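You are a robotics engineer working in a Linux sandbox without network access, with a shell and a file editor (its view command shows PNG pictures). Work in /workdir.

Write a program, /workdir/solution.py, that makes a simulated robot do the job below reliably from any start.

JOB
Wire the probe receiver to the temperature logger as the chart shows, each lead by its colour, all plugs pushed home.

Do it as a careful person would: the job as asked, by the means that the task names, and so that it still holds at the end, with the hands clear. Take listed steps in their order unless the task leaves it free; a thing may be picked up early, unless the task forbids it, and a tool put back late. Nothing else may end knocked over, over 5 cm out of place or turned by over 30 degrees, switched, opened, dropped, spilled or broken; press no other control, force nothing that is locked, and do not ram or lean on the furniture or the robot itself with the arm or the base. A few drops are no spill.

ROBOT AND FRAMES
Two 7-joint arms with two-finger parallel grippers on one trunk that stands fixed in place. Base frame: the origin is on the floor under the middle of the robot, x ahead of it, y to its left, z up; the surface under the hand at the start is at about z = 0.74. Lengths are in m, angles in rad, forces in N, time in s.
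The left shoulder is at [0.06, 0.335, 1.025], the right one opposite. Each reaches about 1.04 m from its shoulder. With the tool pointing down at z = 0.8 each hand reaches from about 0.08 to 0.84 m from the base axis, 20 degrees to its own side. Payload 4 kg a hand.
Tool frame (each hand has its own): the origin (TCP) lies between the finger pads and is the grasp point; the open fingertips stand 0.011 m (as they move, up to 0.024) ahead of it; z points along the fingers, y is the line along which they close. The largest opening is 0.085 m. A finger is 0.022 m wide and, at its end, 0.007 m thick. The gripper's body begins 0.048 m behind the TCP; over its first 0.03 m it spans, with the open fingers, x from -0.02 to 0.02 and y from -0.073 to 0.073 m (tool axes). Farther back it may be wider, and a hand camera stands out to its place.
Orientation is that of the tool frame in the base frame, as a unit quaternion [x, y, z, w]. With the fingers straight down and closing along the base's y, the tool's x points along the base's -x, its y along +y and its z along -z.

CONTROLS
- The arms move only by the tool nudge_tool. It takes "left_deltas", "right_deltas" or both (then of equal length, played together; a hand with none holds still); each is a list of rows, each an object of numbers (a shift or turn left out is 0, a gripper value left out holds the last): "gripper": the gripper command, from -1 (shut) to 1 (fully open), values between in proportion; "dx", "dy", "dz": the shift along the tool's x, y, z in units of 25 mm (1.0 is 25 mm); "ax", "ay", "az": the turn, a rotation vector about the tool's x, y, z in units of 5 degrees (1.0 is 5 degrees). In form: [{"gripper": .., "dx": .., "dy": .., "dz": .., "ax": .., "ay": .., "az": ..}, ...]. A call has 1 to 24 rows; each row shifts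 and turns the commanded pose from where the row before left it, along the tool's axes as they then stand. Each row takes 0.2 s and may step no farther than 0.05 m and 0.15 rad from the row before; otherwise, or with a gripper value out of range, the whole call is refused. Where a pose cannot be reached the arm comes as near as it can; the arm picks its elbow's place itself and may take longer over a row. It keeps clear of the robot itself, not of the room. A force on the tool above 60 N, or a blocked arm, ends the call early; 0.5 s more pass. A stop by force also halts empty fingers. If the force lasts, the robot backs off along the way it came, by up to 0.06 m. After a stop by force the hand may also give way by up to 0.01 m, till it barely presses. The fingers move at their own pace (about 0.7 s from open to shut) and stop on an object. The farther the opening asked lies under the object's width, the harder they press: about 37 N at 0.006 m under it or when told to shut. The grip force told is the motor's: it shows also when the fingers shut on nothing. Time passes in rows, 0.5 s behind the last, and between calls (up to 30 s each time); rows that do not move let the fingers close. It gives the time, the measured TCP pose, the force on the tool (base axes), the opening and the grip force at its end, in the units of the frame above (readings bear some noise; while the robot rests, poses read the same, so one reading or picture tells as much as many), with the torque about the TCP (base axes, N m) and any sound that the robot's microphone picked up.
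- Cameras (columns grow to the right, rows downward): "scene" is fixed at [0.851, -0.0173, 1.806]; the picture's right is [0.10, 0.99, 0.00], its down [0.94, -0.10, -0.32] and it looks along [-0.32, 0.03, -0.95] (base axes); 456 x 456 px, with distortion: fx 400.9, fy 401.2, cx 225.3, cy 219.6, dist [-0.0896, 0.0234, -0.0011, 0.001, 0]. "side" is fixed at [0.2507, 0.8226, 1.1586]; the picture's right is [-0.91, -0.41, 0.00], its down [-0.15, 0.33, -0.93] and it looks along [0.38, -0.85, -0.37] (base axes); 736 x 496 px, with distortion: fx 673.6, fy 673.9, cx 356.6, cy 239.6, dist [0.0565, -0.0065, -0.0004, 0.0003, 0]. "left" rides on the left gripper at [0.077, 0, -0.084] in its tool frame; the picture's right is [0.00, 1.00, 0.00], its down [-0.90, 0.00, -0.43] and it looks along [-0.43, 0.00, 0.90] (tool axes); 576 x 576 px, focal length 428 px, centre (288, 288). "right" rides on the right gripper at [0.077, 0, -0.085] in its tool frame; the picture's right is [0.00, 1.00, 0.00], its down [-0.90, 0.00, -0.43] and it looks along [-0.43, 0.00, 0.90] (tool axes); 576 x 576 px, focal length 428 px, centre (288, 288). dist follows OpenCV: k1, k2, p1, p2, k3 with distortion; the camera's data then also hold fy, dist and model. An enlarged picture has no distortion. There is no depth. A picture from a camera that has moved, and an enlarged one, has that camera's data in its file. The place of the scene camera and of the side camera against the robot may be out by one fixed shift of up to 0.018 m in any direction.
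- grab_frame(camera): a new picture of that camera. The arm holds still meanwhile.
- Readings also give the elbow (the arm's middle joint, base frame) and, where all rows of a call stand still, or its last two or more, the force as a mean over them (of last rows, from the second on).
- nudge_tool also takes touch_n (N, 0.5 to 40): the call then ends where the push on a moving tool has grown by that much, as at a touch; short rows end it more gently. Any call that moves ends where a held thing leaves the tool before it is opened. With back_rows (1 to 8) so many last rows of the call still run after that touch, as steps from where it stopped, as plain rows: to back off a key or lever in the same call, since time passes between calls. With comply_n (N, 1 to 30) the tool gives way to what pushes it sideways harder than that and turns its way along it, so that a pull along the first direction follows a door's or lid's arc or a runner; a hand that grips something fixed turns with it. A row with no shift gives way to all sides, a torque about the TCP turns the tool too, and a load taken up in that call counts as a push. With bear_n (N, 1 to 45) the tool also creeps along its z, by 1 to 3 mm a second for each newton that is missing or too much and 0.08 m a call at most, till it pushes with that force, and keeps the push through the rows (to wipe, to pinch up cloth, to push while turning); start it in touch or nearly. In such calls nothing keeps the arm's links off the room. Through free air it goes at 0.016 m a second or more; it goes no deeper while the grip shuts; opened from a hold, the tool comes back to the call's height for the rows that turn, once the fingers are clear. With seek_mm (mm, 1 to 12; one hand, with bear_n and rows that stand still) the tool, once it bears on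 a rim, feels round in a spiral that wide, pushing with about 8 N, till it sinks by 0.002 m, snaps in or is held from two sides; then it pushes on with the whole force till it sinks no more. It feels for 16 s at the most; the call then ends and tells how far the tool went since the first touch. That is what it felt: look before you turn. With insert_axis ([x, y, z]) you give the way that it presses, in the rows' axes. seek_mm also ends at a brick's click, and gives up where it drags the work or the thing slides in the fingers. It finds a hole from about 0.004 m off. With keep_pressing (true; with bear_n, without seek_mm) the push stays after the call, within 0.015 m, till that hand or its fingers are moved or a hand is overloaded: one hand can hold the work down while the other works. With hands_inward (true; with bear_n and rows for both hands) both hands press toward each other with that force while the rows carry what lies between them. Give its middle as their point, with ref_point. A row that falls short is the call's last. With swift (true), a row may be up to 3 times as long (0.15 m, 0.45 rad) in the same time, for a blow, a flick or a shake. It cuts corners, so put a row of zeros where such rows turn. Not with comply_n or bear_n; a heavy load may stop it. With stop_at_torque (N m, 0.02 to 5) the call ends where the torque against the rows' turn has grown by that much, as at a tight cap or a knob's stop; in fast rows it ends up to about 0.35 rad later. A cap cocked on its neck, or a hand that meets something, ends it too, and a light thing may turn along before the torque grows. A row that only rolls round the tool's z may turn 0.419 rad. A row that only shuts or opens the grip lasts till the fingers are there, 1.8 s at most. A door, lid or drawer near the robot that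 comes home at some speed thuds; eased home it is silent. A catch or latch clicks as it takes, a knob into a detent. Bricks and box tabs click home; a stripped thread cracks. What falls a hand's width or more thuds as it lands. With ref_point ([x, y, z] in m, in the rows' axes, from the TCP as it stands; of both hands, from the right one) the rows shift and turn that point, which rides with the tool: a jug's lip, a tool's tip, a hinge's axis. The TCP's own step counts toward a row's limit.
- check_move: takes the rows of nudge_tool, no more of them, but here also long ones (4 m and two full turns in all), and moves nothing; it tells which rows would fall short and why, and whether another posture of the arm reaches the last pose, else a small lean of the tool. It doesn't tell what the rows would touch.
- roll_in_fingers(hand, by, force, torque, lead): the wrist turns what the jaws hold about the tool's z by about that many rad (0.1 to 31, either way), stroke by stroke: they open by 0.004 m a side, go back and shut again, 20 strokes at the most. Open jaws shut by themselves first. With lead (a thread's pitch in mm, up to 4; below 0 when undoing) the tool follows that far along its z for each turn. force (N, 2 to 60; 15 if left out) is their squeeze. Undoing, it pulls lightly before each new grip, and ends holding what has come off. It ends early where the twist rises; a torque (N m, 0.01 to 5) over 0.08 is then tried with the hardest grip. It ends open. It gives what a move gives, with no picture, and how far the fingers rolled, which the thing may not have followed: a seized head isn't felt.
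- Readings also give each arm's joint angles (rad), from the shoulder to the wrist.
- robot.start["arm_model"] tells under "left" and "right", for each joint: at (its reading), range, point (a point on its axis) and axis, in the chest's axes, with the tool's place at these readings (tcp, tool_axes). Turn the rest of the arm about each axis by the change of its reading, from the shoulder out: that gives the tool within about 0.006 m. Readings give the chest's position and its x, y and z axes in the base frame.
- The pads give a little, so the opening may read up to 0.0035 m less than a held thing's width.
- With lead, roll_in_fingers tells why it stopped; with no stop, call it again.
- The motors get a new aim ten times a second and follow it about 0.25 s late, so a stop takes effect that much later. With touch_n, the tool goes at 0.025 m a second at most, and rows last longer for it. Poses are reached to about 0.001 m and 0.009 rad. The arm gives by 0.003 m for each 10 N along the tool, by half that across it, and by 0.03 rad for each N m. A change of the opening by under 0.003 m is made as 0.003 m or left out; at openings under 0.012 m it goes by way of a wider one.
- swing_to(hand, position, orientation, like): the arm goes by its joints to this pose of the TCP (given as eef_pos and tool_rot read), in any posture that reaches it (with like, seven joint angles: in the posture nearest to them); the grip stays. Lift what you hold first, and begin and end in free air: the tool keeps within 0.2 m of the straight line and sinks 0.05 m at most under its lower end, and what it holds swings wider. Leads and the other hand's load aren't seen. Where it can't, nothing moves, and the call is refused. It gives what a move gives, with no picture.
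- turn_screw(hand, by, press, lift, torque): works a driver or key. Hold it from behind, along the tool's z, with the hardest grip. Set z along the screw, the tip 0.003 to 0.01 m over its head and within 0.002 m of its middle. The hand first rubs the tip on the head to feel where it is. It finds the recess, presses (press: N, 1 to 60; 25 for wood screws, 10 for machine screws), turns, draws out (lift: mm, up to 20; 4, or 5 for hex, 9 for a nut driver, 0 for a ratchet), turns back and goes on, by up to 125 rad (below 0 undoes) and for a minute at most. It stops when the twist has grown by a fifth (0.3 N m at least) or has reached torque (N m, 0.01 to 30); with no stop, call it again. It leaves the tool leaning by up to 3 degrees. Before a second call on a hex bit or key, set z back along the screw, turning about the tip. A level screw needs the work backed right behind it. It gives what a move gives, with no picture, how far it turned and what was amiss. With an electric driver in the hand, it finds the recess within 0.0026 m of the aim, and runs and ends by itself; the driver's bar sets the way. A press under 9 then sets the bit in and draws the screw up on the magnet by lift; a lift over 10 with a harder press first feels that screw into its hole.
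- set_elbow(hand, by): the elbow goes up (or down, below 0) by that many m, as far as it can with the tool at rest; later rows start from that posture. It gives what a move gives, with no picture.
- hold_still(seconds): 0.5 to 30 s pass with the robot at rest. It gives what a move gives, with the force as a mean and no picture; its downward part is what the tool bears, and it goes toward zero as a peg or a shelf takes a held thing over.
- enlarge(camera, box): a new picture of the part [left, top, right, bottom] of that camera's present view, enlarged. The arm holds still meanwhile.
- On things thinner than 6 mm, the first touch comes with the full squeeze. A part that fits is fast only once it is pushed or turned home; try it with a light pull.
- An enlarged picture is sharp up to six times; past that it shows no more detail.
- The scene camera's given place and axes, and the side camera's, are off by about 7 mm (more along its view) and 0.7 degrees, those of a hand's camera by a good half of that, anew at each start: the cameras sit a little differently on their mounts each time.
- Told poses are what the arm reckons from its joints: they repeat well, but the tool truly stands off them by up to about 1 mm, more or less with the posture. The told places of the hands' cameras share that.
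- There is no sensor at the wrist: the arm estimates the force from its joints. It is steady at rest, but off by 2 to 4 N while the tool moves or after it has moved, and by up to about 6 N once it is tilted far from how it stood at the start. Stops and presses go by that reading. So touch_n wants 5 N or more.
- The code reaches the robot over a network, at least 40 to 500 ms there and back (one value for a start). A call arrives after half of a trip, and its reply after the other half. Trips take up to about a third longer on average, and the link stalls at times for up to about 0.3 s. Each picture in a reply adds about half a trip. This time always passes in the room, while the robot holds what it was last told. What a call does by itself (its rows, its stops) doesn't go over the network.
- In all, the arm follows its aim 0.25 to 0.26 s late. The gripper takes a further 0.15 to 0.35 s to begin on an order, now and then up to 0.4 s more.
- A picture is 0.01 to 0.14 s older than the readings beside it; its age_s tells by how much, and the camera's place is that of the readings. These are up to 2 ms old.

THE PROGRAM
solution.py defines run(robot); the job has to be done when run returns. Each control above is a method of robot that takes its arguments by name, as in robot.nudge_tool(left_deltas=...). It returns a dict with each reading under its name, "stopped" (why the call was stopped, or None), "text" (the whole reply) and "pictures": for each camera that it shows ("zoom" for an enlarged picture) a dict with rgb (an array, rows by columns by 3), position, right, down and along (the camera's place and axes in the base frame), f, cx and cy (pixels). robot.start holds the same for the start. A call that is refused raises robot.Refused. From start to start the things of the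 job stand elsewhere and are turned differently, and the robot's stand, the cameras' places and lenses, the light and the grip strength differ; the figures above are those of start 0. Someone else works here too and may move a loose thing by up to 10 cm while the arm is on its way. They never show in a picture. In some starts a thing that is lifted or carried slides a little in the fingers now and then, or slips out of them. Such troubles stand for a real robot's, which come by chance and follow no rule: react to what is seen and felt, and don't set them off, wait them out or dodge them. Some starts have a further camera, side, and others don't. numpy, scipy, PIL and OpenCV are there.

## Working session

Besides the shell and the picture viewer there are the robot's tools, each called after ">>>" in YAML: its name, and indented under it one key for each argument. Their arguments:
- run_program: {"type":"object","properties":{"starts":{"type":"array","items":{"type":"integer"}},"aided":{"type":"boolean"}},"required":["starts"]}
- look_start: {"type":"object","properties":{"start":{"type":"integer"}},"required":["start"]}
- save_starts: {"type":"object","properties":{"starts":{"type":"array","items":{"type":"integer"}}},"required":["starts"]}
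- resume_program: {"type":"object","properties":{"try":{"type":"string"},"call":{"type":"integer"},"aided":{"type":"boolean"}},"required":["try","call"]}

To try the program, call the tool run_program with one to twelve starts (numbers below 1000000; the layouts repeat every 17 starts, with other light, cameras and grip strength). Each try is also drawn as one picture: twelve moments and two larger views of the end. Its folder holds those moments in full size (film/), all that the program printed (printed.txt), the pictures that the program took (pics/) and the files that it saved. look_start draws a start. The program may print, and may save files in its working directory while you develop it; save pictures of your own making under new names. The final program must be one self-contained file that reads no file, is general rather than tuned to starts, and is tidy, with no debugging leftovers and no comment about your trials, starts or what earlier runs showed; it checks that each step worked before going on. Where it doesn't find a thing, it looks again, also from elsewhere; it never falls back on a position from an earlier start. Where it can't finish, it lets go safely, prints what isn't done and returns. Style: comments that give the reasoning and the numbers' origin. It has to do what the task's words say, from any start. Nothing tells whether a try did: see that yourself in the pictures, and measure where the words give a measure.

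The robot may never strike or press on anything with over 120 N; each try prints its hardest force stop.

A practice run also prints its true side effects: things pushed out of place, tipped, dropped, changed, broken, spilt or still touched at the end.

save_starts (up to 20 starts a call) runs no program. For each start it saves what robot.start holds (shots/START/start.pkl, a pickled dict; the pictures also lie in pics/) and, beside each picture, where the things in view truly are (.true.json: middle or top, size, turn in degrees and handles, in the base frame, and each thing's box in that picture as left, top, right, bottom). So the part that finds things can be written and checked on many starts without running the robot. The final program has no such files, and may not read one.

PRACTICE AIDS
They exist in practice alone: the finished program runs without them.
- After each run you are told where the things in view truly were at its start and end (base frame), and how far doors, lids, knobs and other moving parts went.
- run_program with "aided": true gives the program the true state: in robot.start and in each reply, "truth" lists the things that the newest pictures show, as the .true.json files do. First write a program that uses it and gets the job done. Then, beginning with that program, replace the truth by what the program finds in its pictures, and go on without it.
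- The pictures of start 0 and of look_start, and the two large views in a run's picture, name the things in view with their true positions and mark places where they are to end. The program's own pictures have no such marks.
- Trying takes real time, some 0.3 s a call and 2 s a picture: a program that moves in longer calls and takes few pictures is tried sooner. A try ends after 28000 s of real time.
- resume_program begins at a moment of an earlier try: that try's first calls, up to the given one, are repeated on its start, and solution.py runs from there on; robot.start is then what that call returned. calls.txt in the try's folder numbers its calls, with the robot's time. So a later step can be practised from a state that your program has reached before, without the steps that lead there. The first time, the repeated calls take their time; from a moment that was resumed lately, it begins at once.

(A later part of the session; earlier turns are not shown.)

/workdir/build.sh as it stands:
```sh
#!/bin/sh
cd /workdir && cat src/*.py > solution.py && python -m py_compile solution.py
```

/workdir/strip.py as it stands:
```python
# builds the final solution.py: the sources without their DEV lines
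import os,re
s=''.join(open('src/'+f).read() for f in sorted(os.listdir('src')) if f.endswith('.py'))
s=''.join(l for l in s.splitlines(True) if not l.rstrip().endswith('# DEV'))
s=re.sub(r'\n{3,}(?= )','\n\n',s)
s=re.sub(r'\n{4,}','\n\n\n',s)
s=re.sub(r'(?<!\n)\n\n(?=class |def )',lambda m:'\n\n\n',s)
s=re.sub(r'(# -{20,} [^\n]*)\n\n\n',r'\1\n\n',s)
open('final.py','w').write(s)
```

```bash
cd /workdir && grep -E "FINAL|TRACK" runs/042_start27/trace.txt; ./build.sh && python strip.py && python lint.py; wc -l final.py; sed -n 1,60p final.py
```

```text
TRACK receiver match 0.58 moved 0.0
TRACK logger match 0.62 moved 2.5
FINAL blue receiver gap -0.3 score 0.98
FINAL blue logger gap 0.9 score 0.93
FINAL green receiver gap 0.5 score 0.94
FINAL green logger gap 0.8 score 0.94
FINAL orange receiver gap -0.8 score 0.96
FINAL orange logger gap 0.4 score 0.41
FINAL purple receiver gap 0.8 score 0.66
FINAL purple logger gap 1.2 score 0.94
FINAL red receiver gap -0.3 score 0.85
FINAL red logger gap 0.9 score 0.96
FINAL white receiver gap 0.1 score 0.77
FINAL white logger gap 0.3 score 0.93
FINAL yellow receiver gap -0.2 score 0.83
FINAL yellow logger gap 1.0 score 0.95
FINAL orange logger gap 0.5 score 0.95
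unused ['__init__', '__init__', '__init__', '__init__', '__init__', '__init__', '__init__', '__init__']
attr never read set()
self.x undefined set()
1696 final.py
"""Wires the probe receiver to the temperature logger as the chart behind them shows.

The hands' cameras first measure both rows of sockets and read the chart. Then, lead by lead: one hand picks up a
plug and lets the lead hang, the other takes the free plug, both pins are set into their sockets, and the plugs are
pushed home and looked at. Every step is checked by sight or touch, and one that fails is undone and tried again.

Lengths are in metres and in the base frame, headings in degrees. A pose is (position, axes as columns).
"""
from collections import namedtuple
from itertools import product

import cv2
import numpy as np
from scipy.linalg import block_diag
from scipy.optimize import least_squares, linear_sum_assignment
from scipy.spatial.transform import Rotation

UP = np.array([0.0, 0.0, 1.0])
HANDS = ("left", "right")
OTHER = {"left": "right", "right": "left"}
SIDE = {"left": 1.0, "right": -1.0}

# From the robot's description.
TABLE_Z = 0.74
WIDE_OPEN = 0.085
CAMERA_AT = np.array([0.077, 0.0, -0.084])  # a hand's camera, in the tool's frame
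CAMERA_AXES = np.array([[0, 1, 0], [-0.903, 0, -0.43], [-0.43, 0, 0.903]]).T
FOCAL, PICTURE = 428, 576  # its focal length and its picture's side, in pixels

# The boxes' measured build. Their places, and which socket is which, are found anew each time.
BOX_HEIGHT = 0.041
SOCKETS, PITCH, RING_RADIUS = 7, 0.038, 0.009


# ---------------------------------------------------------------- geometry and pictures

def unit(v):
    v = np.asarray(v, float)
    return v / np.linalg.norm(v)


def heading(degrees):
    a = np.radians(degrees)
    return np.array([np.cos(a), np.sin(a), 0.0])


def azimuth(v):
    return float(np.degrees(np.arctan2(v[1], v[0])))


def wrap(degrees, about=0.0):
    return (degrees - about + 180.0) % 360.0 - 180.0 + about


def turn(rotvec):
    return Rotation.from_rotvec(rotvec).as_matrix()


def rotvec(matrix):
    return Rotation.from_matrix(matrix).as_rotvec()
```

```bash
cd /workdir && cat src/d_plugs.py
```

```text
# ---------------------------------------------------------------- colours

# Hue of each lead and the tolerance round it, in degrees; the warm ones lie close together.
HUES = {"red": (2, 10), "orange": (20, 9), "yellow": (44, 10),
        "green": (130, 25), "blue": (221, 18), "purple": (271, 20)}


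def likeness(rgb, colour):
    """0 to 1 for each pixel: how much it looks like that lead's plastic."""
    rgb = np.asarray(rgb, np.float32)
    hue, saturation, value = cv2.cvtColor(rgb.reshape(-1, 1, 3), cv2.COLOR_RGB2HSV).reshape(-1, 3).T
    # Greys stay under a saturation of 0.18 and plastic is over 0.35; in dark pixels it is mostly grain.
    vivid = np.clip((saturation * value / (value + 12) - 0.18) / 0.17, 0, 1)
    if colour == "white":
        like = (1 - vivid) * np.clip((value - 35) / 25, 0, 1)
    else:
        like = vivid * np.clip(3 - 2.5 * abs(wrap(hue - HUES[colour][0])) / HUES[colour][1], 0, 1)
    return like.reshape(rgb.shape[:-1])


# ---------------------------------------------------------------- plugs

# A plug's measured build, along its axis from the body's middle: half sizes of the body, the radius of its edges,
# and (place, radius) of the ends of the black boot and of the pin.
BODY = np.array([0.007, 0.007, 0.014])
ROUNDING = 0.003
BOOT = np.array([[-0.014, 0.0045], [-0.022, 0.003]])
PIN = np.array([[0.014, 0.00175], [0.028, 0.00175]])

FAINT = 0.08  # a relative step in colour that is just clear of the pictures' grain
# Shares of the outline that lie on edges: a plug is there if half of it does, and beyond doubt at two thirds.
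SEEN, CLEARLY_SEEN = 0.5, 0.65
HOME_GAP = 0.0025  # a plug with less than this under its body is past its snap
# The bands (mm) in which an outline seeks its edges, one after the other.
COARSE, FINE = (3, 2.2, 1.6, 1.2, 0.9, 0.7, 0.5, 0.4), (1.6, 1.2, 0.9, 0.7, 0.5, 0.4, 0.3, 0.25, 0.2)
# The weights of the outline's parts: the shiny pin is faint, the pads hide the sides, a socket hides the pin.
FREE = dict(side=1, end=1, boot=1, pin=0.4, tip=2)
GRIPPED = dict(FREE, side=0, tip=4)
SEATED = dict(FREE, pin=0, tip=0)


class Plug:
    """The middle of a plug's body and its axes; the third axis points along the pin."""

    def __init__(self, centre, axes, score=0.0):
        self.centre, self.axes, self.score = np.asarray(centre, float), axes, score

    @classmethod
    def along(cls, centre, axis, face):
        axis = unit(axis)
        face = unit(face - axis * (face @ axis))
        return cls(centre, np.column_stack([face, np.cross(axis, face), axis]))

    @property
    def axis(self):
        return self.axes[:, 2]

    @property
    def tip(self):
        return self.centre + PIN[1, 0] * self.axis

    def into(self, pose):
        """The plug in the frame of a tool that stands at that pose; `out_of` is the way back."""
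        return Plug(pose[1].T @ (self.centre - pose[0]), pose[1].T @ self.axes, self.score)

    def out_of(self, pose):
        return Plug(pose[0] + pose[1] @ self.centre, pose[1] @ self.axes, self.score)


def plug_skeleton():
    """Points on the lines that the plug's outline keeps a radius from: place, line, side, radius, part."""
    e, inner, rows = np.eye(3), BODY - ROUNDING, []
    for k in range(3):
        for i in (-1, 1):
            for j in (-1, 1):
                side = i * e[k - 1] + j * e[k - 2]
                part, count = ("side", 7) if k == 2 else ("end", 4)
                for t in np.linspace(-0.9, 0.9, count):
                    rows.append(((side + t * e[k]) * inner, e[k], side, ROUNDING, part))
    for part, ends, shares in (("boot", BOOT, (0.25, 0.45, 0.65, 0.85)), ("pin", PIN, (0.15, 0.35, 0.55, 0.75))):
        for t in shares:
            place, radius = ends[0] + t * (ends[1] - ends[0])
            rows += [(place * e[2], sign * e[2], 0 * e[2], radius, part) for sign in (-1, 1)]
    return [np.array(column) for column in zip(*rows)]


SKELETON = plug_skeleton()


def outline(eye):
    """The visible outline for a camera at `eye` in the plug's frame: points, outward normals and parts."""
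    place, line, side, radius, part = SKELETON
    normal = np.cross(line, place - eye)
    normal /= np.linalg.norm(normal, axis=1, keepdims=True)
    normal *= np.where((normal * side).sum(1) < 0, -1, 1)[:, None]
    keep = (normal * side).min(1) > -1e-9
    point, normal, part = (place + radius[:, None] * normal)[keep], normal[keep], part[keep]
    # The body's round corners, the pin's tip, and the boot's foot where it shows against the body.
    toward, across = unit([eye[0], eye[1], 0]), unit([-eye[1], eye[0], 0])
    lengthwise = np.cross(unit(eye), across)
    angles = np.radians([30, 60, 120, 150, 210, 240, 300, 330])[:, None]
    fan = np.cos(angles) * across + np.sin(angles) * lengthwise
    extras = [(np.sign(n) * (BODY - ROUNDING) + ROUNDING * n, n, "end") for n in fan]
    extras += [((PIN[1, 0] - 0.0002) * UP + 0.0005 * lengthwise, lengthwise, "tip")]
    if eye[2] < -BODY[2]:
        for s in (-0.4, 0, 0.4):
            extras.append((BOOT[0, 0] * UP + BOOT[0, 1] * unit(toward + s * across), lengthwise, "boot"))
    point, normal, part = (np.concatenate([old, new]) for old, new in zip((point, normal, part), zip(*extras)))
    # The body hides what lies behind it, and the pin or boot that points at the camera hides some of its edge.
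    spans = np.sort([(s * (BODY - 1e-4) - point) / (eye - point + 1e-12) for s in (-1, 1)], 0)
    hidden = (spans[0].max(1) < spans[1].min(1)) & (spans[1].min(1) > 0)
    girth = np.where(point[:, 2] > 0, PIN[0, 1], BOOT[0, 1]) + 0.0003
    covered = (abs(point @ across) < girth) & (point[:, 2] * np.sign(eye[2]) > 0) & (abs(eye[2]) > BODY[2])
    # An end's edge that is seen nearly along its length tells nothing.
    telling = (part != "end") | (abs(normal[:, 2]) > 0.25)
    keep = np.where(np.isin(part, ("side", "end")), ~covered, ~hidden) & telling
    return point[keep], normal[keep], part[keep]


def edge_profiles(view, plug, colour, reach):
    """How strong an edge of the right kind lies at each offset across each point of the outline.

    Gives the points, normals and parts, the offsets, the strengths, and what a pixel covers at the plug.
    """
    point, normal, part = outline(plug.axes.T @ (view.position - plug.centre))
    point, normal = point @ plug.axes.T, normal @ plug.axes.T
    pixel = np.linalg.norm(plug.centre - view.position) / view.K[0, 0]
    step = max(pixel / 2, reach / 14)
    # The colours on the two sides are taken 0.7 mm off, clear of the sheen on the round edges.
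    count, off = int(np.ceil(reach / step)), max(4, int(0.0007 / step))
    offsets = step * np.arange(-count - off, count + off + 1)
    along = np.cross(normal, unit(plug.centre - view.position))
    lines = plug.centre + point[:, None] + offsets[:, None] * normal[:, None]
    # Three lines side by side, as far apart as the outline's points allow, average the grain out.
    along *= np.where(part == "side", 0.0009, 0.0003)[:, None]
    pixels = view.project(lines + np.array([-1, 0, 1])[:, None, None, None] * along[:, None])
    image, grain = view.smoothed(step / pixel)
    rgb = sample(image, pixels).mean(0)
    like = likeness(rgb, colour)

    def at(values, shift):
        return values[:, off + shift:off + shift + 2 * count + 1]

    inner, outer = at(rgb, -off).max(-1), at(rgb, off).max(-1)
    jump = np.square(at(rgb, 2) - at(rgb, -2)).sum(-1)
    edge = np.sqrt(np.maximum(jump - (1.3 * grain) ** 2, 0)) / (np.maximum(inner, outer) + 25)
    # The body's edge has the lead's colour inside and not outside; the boot's has black inside.
    fits = at(like, -off) * (1 if colour == "white" else 1 - 0.9 * at(like, off))
    black = np.clip(2.6 - 3 * inner / (outer + 1), 0, 1)
    edge *= np.select([np.isin(part, ("side", "end"))[:, None], part[:, None] == "boot"], [fits, black], 1.0)
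    inside = ((pixels[1, :, count + off] > 2) & (pixels[1, :, count + off] < view.size - 3)).all(1)
    return point, normal, part, offsets[off:-off], edge * inside[:, None], pixel


def fit_plug(views, guess, colour, shifts, turns, reaches=COARSE, parts=FREE):
    """Pulls the plug's outline onto the edges in the views, in ever narrower bands (mm).

    Each row of `shifts` and `turns` is a direction divided by how far the guess may be off along or about it.
    Each view may see the plug 0.4 mm aside, as an arm stands a little off its readings. The score is the
    share of the outline that ends on an edge.
    """
    centre, axes, slack = guess.centre, guess.axes, np.zeros((len(views), 3))
    prior = block_diag(shifts.T @ shifts, turns.T @ turns, np.eye(slack.size) / (0.0004 if views[1:] else 1e-6) ** 2)
    for reach in np.array(reaches) / 1000:
        matrix = prior.copy()
        vector = prior @ np.r_[guess.centre - centre, rotvec(guess.axes @ axes.T), -slack.ravel()]
        for k, view in enumerate(views):
            shown = Plug(centre + slack[k], axes)
            point, normal, part, offsets, edge, pixel = edge_profiles(view, shown, colour, 2 * reach)
            # Each point is drawn to its strongest near edge; faint and far edges count for little.
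            width = max(reach, pixel)
            pull = edge ** 3 * np.exp(-0.5 * (offsets / width) ** 2) + 1e-12
            offset = pull @ offsets / pull.sum(1)
            strength = pull.max(1) ** (1 / 3)
            weight = strength ** 2 / (strength ** 2 + FAINT ** 2) / (1 + (2 * offset / width) ** 2)
            weight *= np.array([parts[name] for name in part]) / max(0.4 * width, 0.5 * pixel) ** 2
            own_slack = [normal * (j == k) for j in range(len(views))]
            slope = np.column_stack([normal, np.cross(point, normal), *own_slack])
            matrix += slope.T @ (weight[:, None] * slope)
            vector += slope.T @ (weight * offset)
        change = np.linalg.solve(matrix, vector)
        centre, axes, slack = centre + change[:3], turn(change[3:6]) @ axes, slack + change[6:].reshape(-1, 3)
    shares = []
    for view, aside in zip(views, slack):
        *_, part, _, edge, _ = edge_profiles(view, Plug(centre + aside, axes), colour, 0.0002)
        share = edge.max(1) ** 2 / (edge.max(1) ** 2 + FAINT ** 2)
        shares.append(np.average(share, weights=[parts[name] for name in part]))
    return Plug(centre, axes, float(np.mean(shares)))


def plug_spots(flat, seen, colour, step, angles, boot_at):
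    """Likely plugs in a picture to scale, the best first: (pixel, direction of the pin in the picture).

    A plug is a smooth patch of its colour between two long edges, with the black boot at one end. The edges
    matter most for the white one, which in the shade is as grey as the table.
    """
    like, value = likeness(flat, colour) * seen, flat.max(-1)
    near = np.ones((3, 3), np.uint8)
    brightness = 4 * (cv2.dilate(value, near) + 25)[..., None]
    dx, dy = cv2.Sobel(flat, -1, 1, 0) / brightness, cv2.Sobel(flat, -1, 0, 1) / brightness
    half = int(0.026 / step)
    rows, columns = step * np.mgrid[-half:half + 1, -half:half + 1]

    def mean(image, mask):
        return cv2.filter2D(image.astype(np.float32), -1, (mask / mask.sum()).astype(np.float32))

    scores, directions = [], np.column_stack([np.cos(np.radians(angles)), np.sin(np.radians(angles))])
    for c, s in directions:
        along, across = c * columns + s * rows, c * rows - s * columns
        body, boot = abs(along) < 0.6 * boot_at, (abs(along + boot_at) < 0.003) & (abs(across) < 0.0025)
        edge = np.square(np.float32(c) * dy - np.float32(s) * dx).sum(-1)
        edge = edge / (edge + max(FAINT ** 2, 9 * np.median(edge[seen])))
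        # Seen askew, the body is a little wider than its 0.014 m.
        sides = [mean(cv2.dilate(edge, near), body & (abs(across - offset) < 0.001)) for offset in (-0.0078, 0.0078)]
        core = body & (abs(across) < 0.0045)
        dark = np.clip(1.6 - 2 * mean(value, boot) / (mean(value, core) + 1), 0, 1)
        flanks = mean(like, body & (abs(abs(across) - 0.0125) < 0.002)) * (colour != "white")
        shape = (0.5 * sum(sides) + np.minimum(*sides) + 1.5 * dark - flanks) / 3.5
        scores.append(mean(like * (1 - 0.5 * edge), core) * shape)
    # A quarter of the full score passes, since the fit of the outline has the last word.
    best = np.argmax(scores, 0)
    return [(peak, directions[best[peak[1], peak[0]]])
            for peak in peaks(np.max(scores, 0).astype(np.float32), 0.25, 2 * int(0.008 / step) + 1)[:10]]


def fit_lying(view, guess, colour, spread=(0,)):
    """A plug that lies on a face, or that its cord props up: at 22 degrees the pin touches the table.

    The fit starts from the guess shifted by each of `spread`, along and across the plug.
    """
    level, fits = unit(guess.axis * [1, 1, 0]), []
    across, shifts = np.cross(UP, level), np.diag(1 / np.array([0.005, 0.005, 0.001]))
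    for tilt, ahead, aside in product(np.radians([0, 11, 22]), spread, spread):
        z = TABLE_Z + BODY[0] * np.cos(tilt) + BODY[2] * np.sin(tilt)
        centre = view.at_height(view.project(guess.centre + ahead * level + aside * across), z)
        start = Plug.along(centre, level * np.cos(tilt) - UP * np.sin(tilt), UP)
        fits.append(fit_plug([view], start, colour, shifts, np.array([UP / 0.2, start.axis / 0.08, across / 0.05])))
    # Most plugs lie flat, so a propped one has to fit better by a margin.
    return max(fits, key=lambda plug: plug.score + 0.1 * plug.axis[2])


def lying_plugs(view, colour, low, high):
    """The plugs of that colour that lie in a rectangle of the table."""
    # What is seen of a lying plug is about 0.01 m high, and its boot 0.019 m from its middle.
    plan, plugs = Plan(low, high, TABLE_Z + 0.010, 0.0015), []
    flat, seen = plan.draw(view, view.smoothed(0.7)[0])
    for pixel, (c, s) in plug_spots(flat, seen, colour, plan.step, np.arange(0, 360, 15), 0.019):
        guess = Plug.along(plan.place(pixel) - 0.003 * UP, c * plan.across + s * plan.down, UP)
        plugs.append(fit_lying(view, guess, colour))
    return sorted(plugs, key=lambda plug: -plug.score)


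def find_hanging(view, colour, expected):
    """The likeliest plug that hangs pin down within 0.06 m of the expected place, by this one view, or None."""
    ray = unit(expected - view.position)
    across, step = unit(np.cross(ray, UP)), 0.001
    down = np.cross(ray, across)
    corner = expected - 0.085 * (across + down)
    image, _ = view.smoothed(0.6 * step * view.K[0, 0] / np.linalg.norm(expected - view.position))
    flat, seen = view.flatten(corner, step * across, step * down, (171, 171), image)
    seen[:25] = seen[-25:] = seen[:, :25] = seen[:, -25:] = False
    # A dark box behind the plug passes for its boot and draws the spot aside, so upright guesses beside it are
    # tried too. One view hardly tells depth or roll, so each guess is tried at several of both.
    guesses = []
    for pixel, (c, s) in plug_spots(flat, seen, colour, step, np.arange(50, 131, 10), 0.0165)[:3]:
        spot = corner + step * (pixel[0] * across + pixel[1] * down)
        guesses.append((spot, c * abs(down[2]) * across - s * UP))
        guesses += [(spot + aside * across, -UP) for aside in (-0.004, 0, 0.004)]
    plugs = [Plug.along(view.position + scale * (spot - view.position), axis, heading(azimuth(ray) + roll))
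             for spot, axis in guesses for scale in (0.9, 1.0, 1.1) for roll in (0, 45)]
    plugs = [fit_plug([view], plug, colour, np.eye(3) / 0.015, np.eye(3) / 0.25) for plug in plugs]
    plugs = [plug for plug in plugs if np.linalg.norm(plug.centre - expected) < 0.06]
    return max(plugs, key=lambda plug: plug.score, default=None)


def fit_hanging(views, guess, colour):
    """The best fit to all the views, from guesses spread along the first view's ray and round the plug's axis."""
    def best(guesses, reaches):
        fits = [fit_plug(views, each, colour, np.eye(3) / 0.02, np.eye(3) / 0.3, reaches) for each in guesses]
        return max(fits, key=lambda plug: plug.score)

    ray = unit(guess.centre - views[0].position)
    rough = best([Plug.along(guess.centre + depth * ray, unit(guess.axis - UP), heading(roll))
                  for depth in (-0.016, -0.008, 0, 0.008, 0.016) for roll in (0, 30, 60)], (4,) + COARSE[:5])
    return best([Plug(rough.centre, rough.axes @ turn(np.radians(roll) * UP)) for roll in (0, 22, 45, 68)], FINE)


def fit_held(view, pose, guess, colour):
    """A plug between the pads, in the tool's frame: it can only have slid or turned in the pads' plane."""
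    shifts = (pose[1] / [0.006, 0.0007, 0.006]).T
    turns = (pose[1] / [0.03, 0.2, 0.03]).T
    fits = []
    for slide in (-0.005, 0, 0.005):
        for tilt in (-0.2, 0, 0.2):
            start = Plug(guess.centre + slide * guess.axis, turn([0, tilt, 0]) @ guess.axes).out_of(pose)
            fits.append(fit_plug([view], start, colour, shifts, turns, (3, 2.2) + FINE, GRIPPED).into(pose))
    # Print behind the plug can mimic its edges, so a fit that has turned far has to be clearly the better one.
    return max(fits, key=lambda plug: plug.score - 0.25 * np.linalg.norm(plug.axis - guess.axis))


def fit_seated(view, socket, colour):
    """A plug that stands in that socket, and the gap under its body; only that and its roll are open."""
    shifts = np.diag(1 / np.array([0.0007, 0.0007, 0.005]))
    turns = np.diag(1 / np.array([0.02, 0.02, 0.4]))
    guesses = [Plug.along(socket + (BODY[2] + gap) * UP, -UP, heading(roll))
               for gap in (0, 0.004, 0.008, 0.012) for roll in (0, 30, 60)]
    fits = [fit_plug([view], guess, colour, shifts, turns, (2.2,) + FINE, SEATED) for guess in guesses]
    plug = max(fits, key=lambda plug: plug.score)
    return plug, plug.centre[2] - BODY[2] - socket[2]
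```

```bash
cd /workdir && cat src/l_holds.py src/m_arm.py
```

```text
# ---------------------------------------------------------------- holds

# The cord leaves a plug along its axis, so the hand has to lean out of its way. At 41 degrees the cord clears
# the gripper's body, and the camera, which is then underneath, still clears the boxes.
LEAN = 41
FINGER_CORNERS = np.array([[-0.011, 0, 0.024], [0.011, 0, 0.024]])  # of the shut fingers, by the description
WRIST = 0.31  # from the TCP back to the wrist's bending joint, by the arm model
SHOULDER = np.array([0.06, 0.335, 1.025])  # the left one
# Points on the hand's hull with the fingers a third open: tips, links, knuckles, body and camera.
HULL = np.array([(x, side * y, z) for side in (-1, 1) for x, y, z in (
    (-0.011, 0.021, 0.024), (0.011, 0.021, 0.024), (-0.013, 0.035, -0.02), (0.013, 0.035, -0.02),
    (-0.02, 0.062, -0.07), (0.02, 0.062, -0.07), (-0.04, 0.04, -0.14), (0.04, 0.04, -0.14), (0.1, 0.03, -0.08))])


def eye_pose(target, yaw, lean, distance):
    """The tool's pose that puts the target in the middle of its camera's picture."""
    axes = tool_axes(yaw, lean)
    return target - axes @ (CAMERA_AT + distance * CAMERA_AXES[:, 2]), axes


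def hold_pose(plug, side, lean=LEAN):
    """The tool on a plug, leaning from its axis toward `side`, with the fingers 5 mm short of its front face."""
    a = plug.axis
    side = unit(side - a * (a @ side))
    c, s = np.cos(np.radians(lean)), np.sin(np.radians(lean))
    x, z = c * side + s * a, c * a - s * side
    back = FINGER_CORNERS[1] @ [s, 0, c] - BODY[2] + 0.005
    # 9 mm off the axis the pads still cover the plug's whole width.
    return plug.centre - back * a + 0.009 * side, np.column_stack([x, np.cross(z, x), z])


def over_table(pose, gap):
    """The pose, raised or lowered until the fingers stand that far above the table."""
    return shifted(pose, (TABLE_Z + gap - (pose[0] + FINGER_CORNERS @ pose[1].T)[:, 2].min()) * UP)


def pick_pose(plug, crosswise):
    """The tool on a lying plug, just clear of the table: from behind, as it is held for a socket, or crosswise."""
    if crosswise:
        # Upright the hand reaches to x = 0.76; beyond, it leans over a pin that points at the robot.
        lean = np.clip(200 * (plug.centre[0] - 0.72), 0, 35) * min(plug.axis[0], 0)
        return over_table((plug.centre, tool_axes(wrap(2 * azimuth(plug.axis)) / 2, lean)), 0.005)
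    pose = hold_pose(Plug.along(plug.centre, plug.axis, UP), UP)
    return max(pose, over_table(pose, 0.0025), key=lambda pose: pose[0][2])


def reach(hand, pose):
    """From a shoulder to its wrist; the arm spans 0.27 to 0.73 m of this."""
    return pose[0] - WRIST * pose[1][:, 2] - SHOULDER * [1, SIDE[hand], 1]


def within_reach(hand, pose):
    """The pose, drawn toward the shoulder if the arm would be nearly straight in it."""
    arm = reach(hand, pose)
    return shifted(pose, -unit(arm) * max(np.linalg.norm(arm) - 0.7, 0))


def lean_of(held):
    """The angle from the fingers to the pin of a held plug."""
    return float(np.degrees(np.arctan2(held.axis[0], held.axis[2])))


def fit_for_socket(held):
    """Whether the plug can go home in this hold: the fingers clear the box, and the pads reach past its axis."""
    corners = (FINGER_CORNERS - held.centre) @ np.column_stack([held.axis, np.cross([0, 1, 0], held.axis)])
    # 13 degrees more would set the camera on the box, and as much less the gripper's body on the cord.
    # The pads hide part of the outline, so a lower score than SEEN passes.
    gripped = 0.002 < corners[1, 0] < BODY[2] - 0.0005 and corners[0, 1] < 0
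    return held.score > 0.4 and abs(lean_of(held) - LEAN) < 13 and gripped


def hanging_pose(held, axes, place):
    """The holder's pose in which the lead's other pin just touches the table at that place."""
    plug = held.out_of((np.zeros(3), axes))
    # Hanging straight, the far pin ends 0.327 m from this boot. The cord's bend from an upright boot to hanging
    # down uses up to 0.045 m of that, and sets the pin 0.04 m aside.
    bend = np.arccos(np.clip(plug.axis[2], -1, 1)) / 2
    out = unit(-plug.axis * [1, 1, 0] + 1e-3 * axes[:, 2] * [1, 1, 0])
    boot = plug.centre + BOOT[1, 0] * plug.axis
    return place - boot - 0.04 * np.sin(bend) * out + (0.327 - 0.045 * (1 - np.cos(bend))) * UP, axes


def laying_axes(held, yaw):
    """The tool's axes that make a held plug level, with its pin toward `yaw`."""
    return tool_axes(yaw + 180 * (lean_of(held) < 0), abs(lean_of(held)) - 90)


# ---------------------------------------------------------------- moving

def yaw_of(axes):
    """The tool's heading, counted so that a turn never crosses the stop of the wrist's last joint."""
    return wrap(azimuth(axes[:, 1]) + 90, 60)


def shifted(pose, by):
    return pose[0] + by, pose[1]


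def backed(pose, by):
    return shifted(pose, -by * pose[1][:, 2])


def split_turn(a, b):
    """The turn from one pose to another, as a turn about the vertical and a rest about the tool's axes."""
    swivel = np.radians(yaw_of(b[1]) - yaw_of(a[1])) * UP
    return swivel, rotvec(a[1].T @ turn(-swivel) @ b[1])


def row_between(a, b):
    """The row of nudge_tool from one pose to another, in its units of 25 mm and 5 degrees."""
    shift = a[1].T @ (b[0] - a[0]) / 0.025
    spin = np.degrees(rotvec(a[1].T @ b[1])) / 5
    return dict(zip(("dx", "dy", "dz", "ax", "ay", "az"), map(float, np.r_[shift, spin])))


def grip_command(opening):
    return float(np.clip(2 * opening / WIDE_OPEN - 1, -1, 1))


class Arms:
    """The two arms: turns lists of poses into rows, and keeps the latest readings."""

    def __init__(self, robot):
        self.robot = robot
        self.reading = robot.start
        self.cameras = {hand: Camera(robot.start["pictures"][hand]) for hand in HANDS}

    def pose(self, hand):
        return (np.array(self.reading[hand + "_eef_pos"], float),
                Rotation.from_quat(self.reading[hand + "_tool_rot"]).as_matrix())

    def width(self, hand):
        return self.reading[hand + "_grip_width"]

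    def force(self, hand):
        return np.array(self.reading[hand + "_wrist_force"], float)

    def look(self, hand, at=None, radius=0.04):
        """A picture from a hand's camera; with `at`, an enlarged one of a ball round that place."""
        if at is None:
            reply = self.robot.grab_frame(camera=hand)
            self.truth(reply)  # DEV
            return View(reply["pictures"][hand], self.cameras[hand])
        position, axes = self.pose(hand)
        x, y, z = CAMERA_AXES.T @ (axes.T @ (at - position) - CAMERA_AT)
        # Enlarging gains detail up to six times.
        half = int(np.clip(FOCAL * radius / z, PICTURE / 12, PICTURE / 2))
        middle = np.clip(PICTURE / 2 + FOCAL * np.array([x, y]) / z, half, PICTURE - half).astype(int)
        reply = self.robot.enlarge(camera=hand, box=[*map(int, middle - half), *map(int, middle + half)])
        self.truth(reply)  # DEV
        return View(reply["pictures"]["zoom"], self.cameras[hand])

    def truth(self, reply):  # DEV
        self.last_truth = reply.get("truth")  # DEV
        self.count = getattr(self, "count", 0) + 1  # DEV
        log("   pic", self.count)  # DEV

    def swing(self, hand, pose, like):
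        """Goes to a pose by the joints, ending in the posture nearest to `like`; if that is refused, by rows."""
        position, quaternion = pose[0].tolist(), Rotation.from_matrix(pose[1]).as_quat().tolist()
        try:
            self.reading = self.robot.swing_to(hand=hand, position=position, orientation=quaternion, like=like)
        except self.robot.Refused:
            self.move({hand: [pose]})
        self.trace([hand])  # DEV

    def nudge(self, rows, **options):
        self.reading = self.robot.nudge_tool(**{hand + "_deltas": some for hand, some in rows.items()}, **options)

    def miss(self, hand, goal):
        """How far a hand is from a pose; a turn counts as it moves a point 0.1 m away."""
        position, axes = self.pose(hand)
        return np.linalg.norm(position - goal[0]) + 0.1 * np.linalg.norm(rotvec(axes.T @ goal[1]))

    def tracks(self, paths, step):
        """Divides {hand: [pose, ...]} into rows, leg by leg; `step` is a row's length, or one for each leg."""
        tracks = {hand: [self.pose(hand)] for hand in paths}
        poses = list(zip(*paths.values()))
        for ends, length in zip(poses, np.broadcast_to(step, len(poses))):
            legs = [(track, track[-1], end, *split_turn(track[-1], end)) for track, end in zip(tracks.values(), ends)]
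            # A row may turn 0.15 rad; 0.12 leaves room for the first one, which begins at the measured pose.
            count = max(max(np.linalg.norm(b[0] - a[0]) / length, np.linalg.norm(a[1].T @ swivel + rest) / 0.12)
                        for _, a, b, swivel, rest in legs)
            for share in np.linspace(0, 1, max(1, int(np.ceil(count))) + 1)[1:]:
                for track, a, b, swivel, rest in legs:
                    track.append((a[0] + share * (b[0] - a[0]), turn(share * swivel) @ a[1] @ turn(share * rest)))
        return {hand: track[1:] for hand, track in tracks.items()}

    def rows(self, tracks):
        """The rows of one call: from where the hands are, along the first 24 poses of their tracks."""
        return {hand + "_deltas": [row_between(a, b) for a, b in zip([self.pose(hand)] + track, track[:24])]
                for hand, track in tracks.items()}

    def can_move(self, paths):
        reply = self.robot.check_move(**self.rows(self.tracks(paths, 0.04)))
        log("   CHECK", reply["text"][:300])  # DEV
        return "short by" not in reply["text"]

    def move(self, paths, step=0.04, opening=None, **options):
        """Plays the hands' paths together; tells whether they got to the end."""
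        tracks = self.tracks(paths, step)
        while all(tracks.values()):
            rows = self.rows(tracks)
            if opening is not None:
                for some in rows.values():
                    some[0]["gripper"] = grip_command(opening)
            self.reading = self.robot.nudge_tool(**rows, **options)
            self.trace(paths, tracks, 23)  # DEV
            short = "out of reach" in self.reading["text"]
            astray = short and any(self.miss(hand, track[:24][-1]) > 0.05 for hand, track in tracks.items())
            if self.reading["stopped"] or astray:
                return False
            tracks = {hand: track[24:] for hand, track in tracks.items()}
            # A hand that fell a little short rejoins its track in steps that a row allows.
            if short and all(tracks.values()):
                way_back = self.tracks({hand: track[:1] for hand, track in tracks.items()}, 0.02)
                tracks = {hand: way_back[hand] + track[1:] for hand, track in tracks.items()}
        return not short

    def grip(self, hands, opening):
        """A row that only moves the fingers lasts until they are there."""
        self.nudge({hand: [{"gripper": grip_command(opening)}] for hand in hands})
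        self.trace(hands)  # DEV

    def trace(self, hands, tracks=None, last=None):  # DEV
        r = self.reading  # DEV
        extra = [l for l in r["text"].split("\n") if not l.startswith(("stops so far", "clock", "left_", "right_", "chest", "left joints", "right joints"))]  # DEV
        for h in hands:  # DEV
            p = self.pose(h)[0]  # DEV
            e = "" if tracks is None else ((p - tracks[h][min(last, len(tracks[h]) - 1)][0]) * 1000).round(1)  # DEV
            log("   t", r["clock"], h, p, e, "F", r[h + "_wrist_force"], "w", r[h + "_grip_width"], "q", np.round(r[h + "_joint angles"], 2))  # DEV
        if extra:  # DEV
            log("   NOTE", r["clock"], extra)  # DEV
```

```bash
cd /workdir && cp final.py solution.py && grep -c DEV solution.py; grep -n "open(\|pickle\|truth\|log(" solution.py; python -m py_compile solution.py && md5sum solution.py; python -c "
for s in [207,215,216,217,218,220,340015,51234,77777,90210,123456,654321]: print(s,s%17)"
```

```text
0
315:    image = np.log(grey(flat) + 10)
42b692fa77995146016f0ed4450ff4a4  solution.py
207 3
215 11
216 12
217 13
218 14
220 16
340015 15
51234 13
77777 2
90210 8
123456 2
654321 8
```

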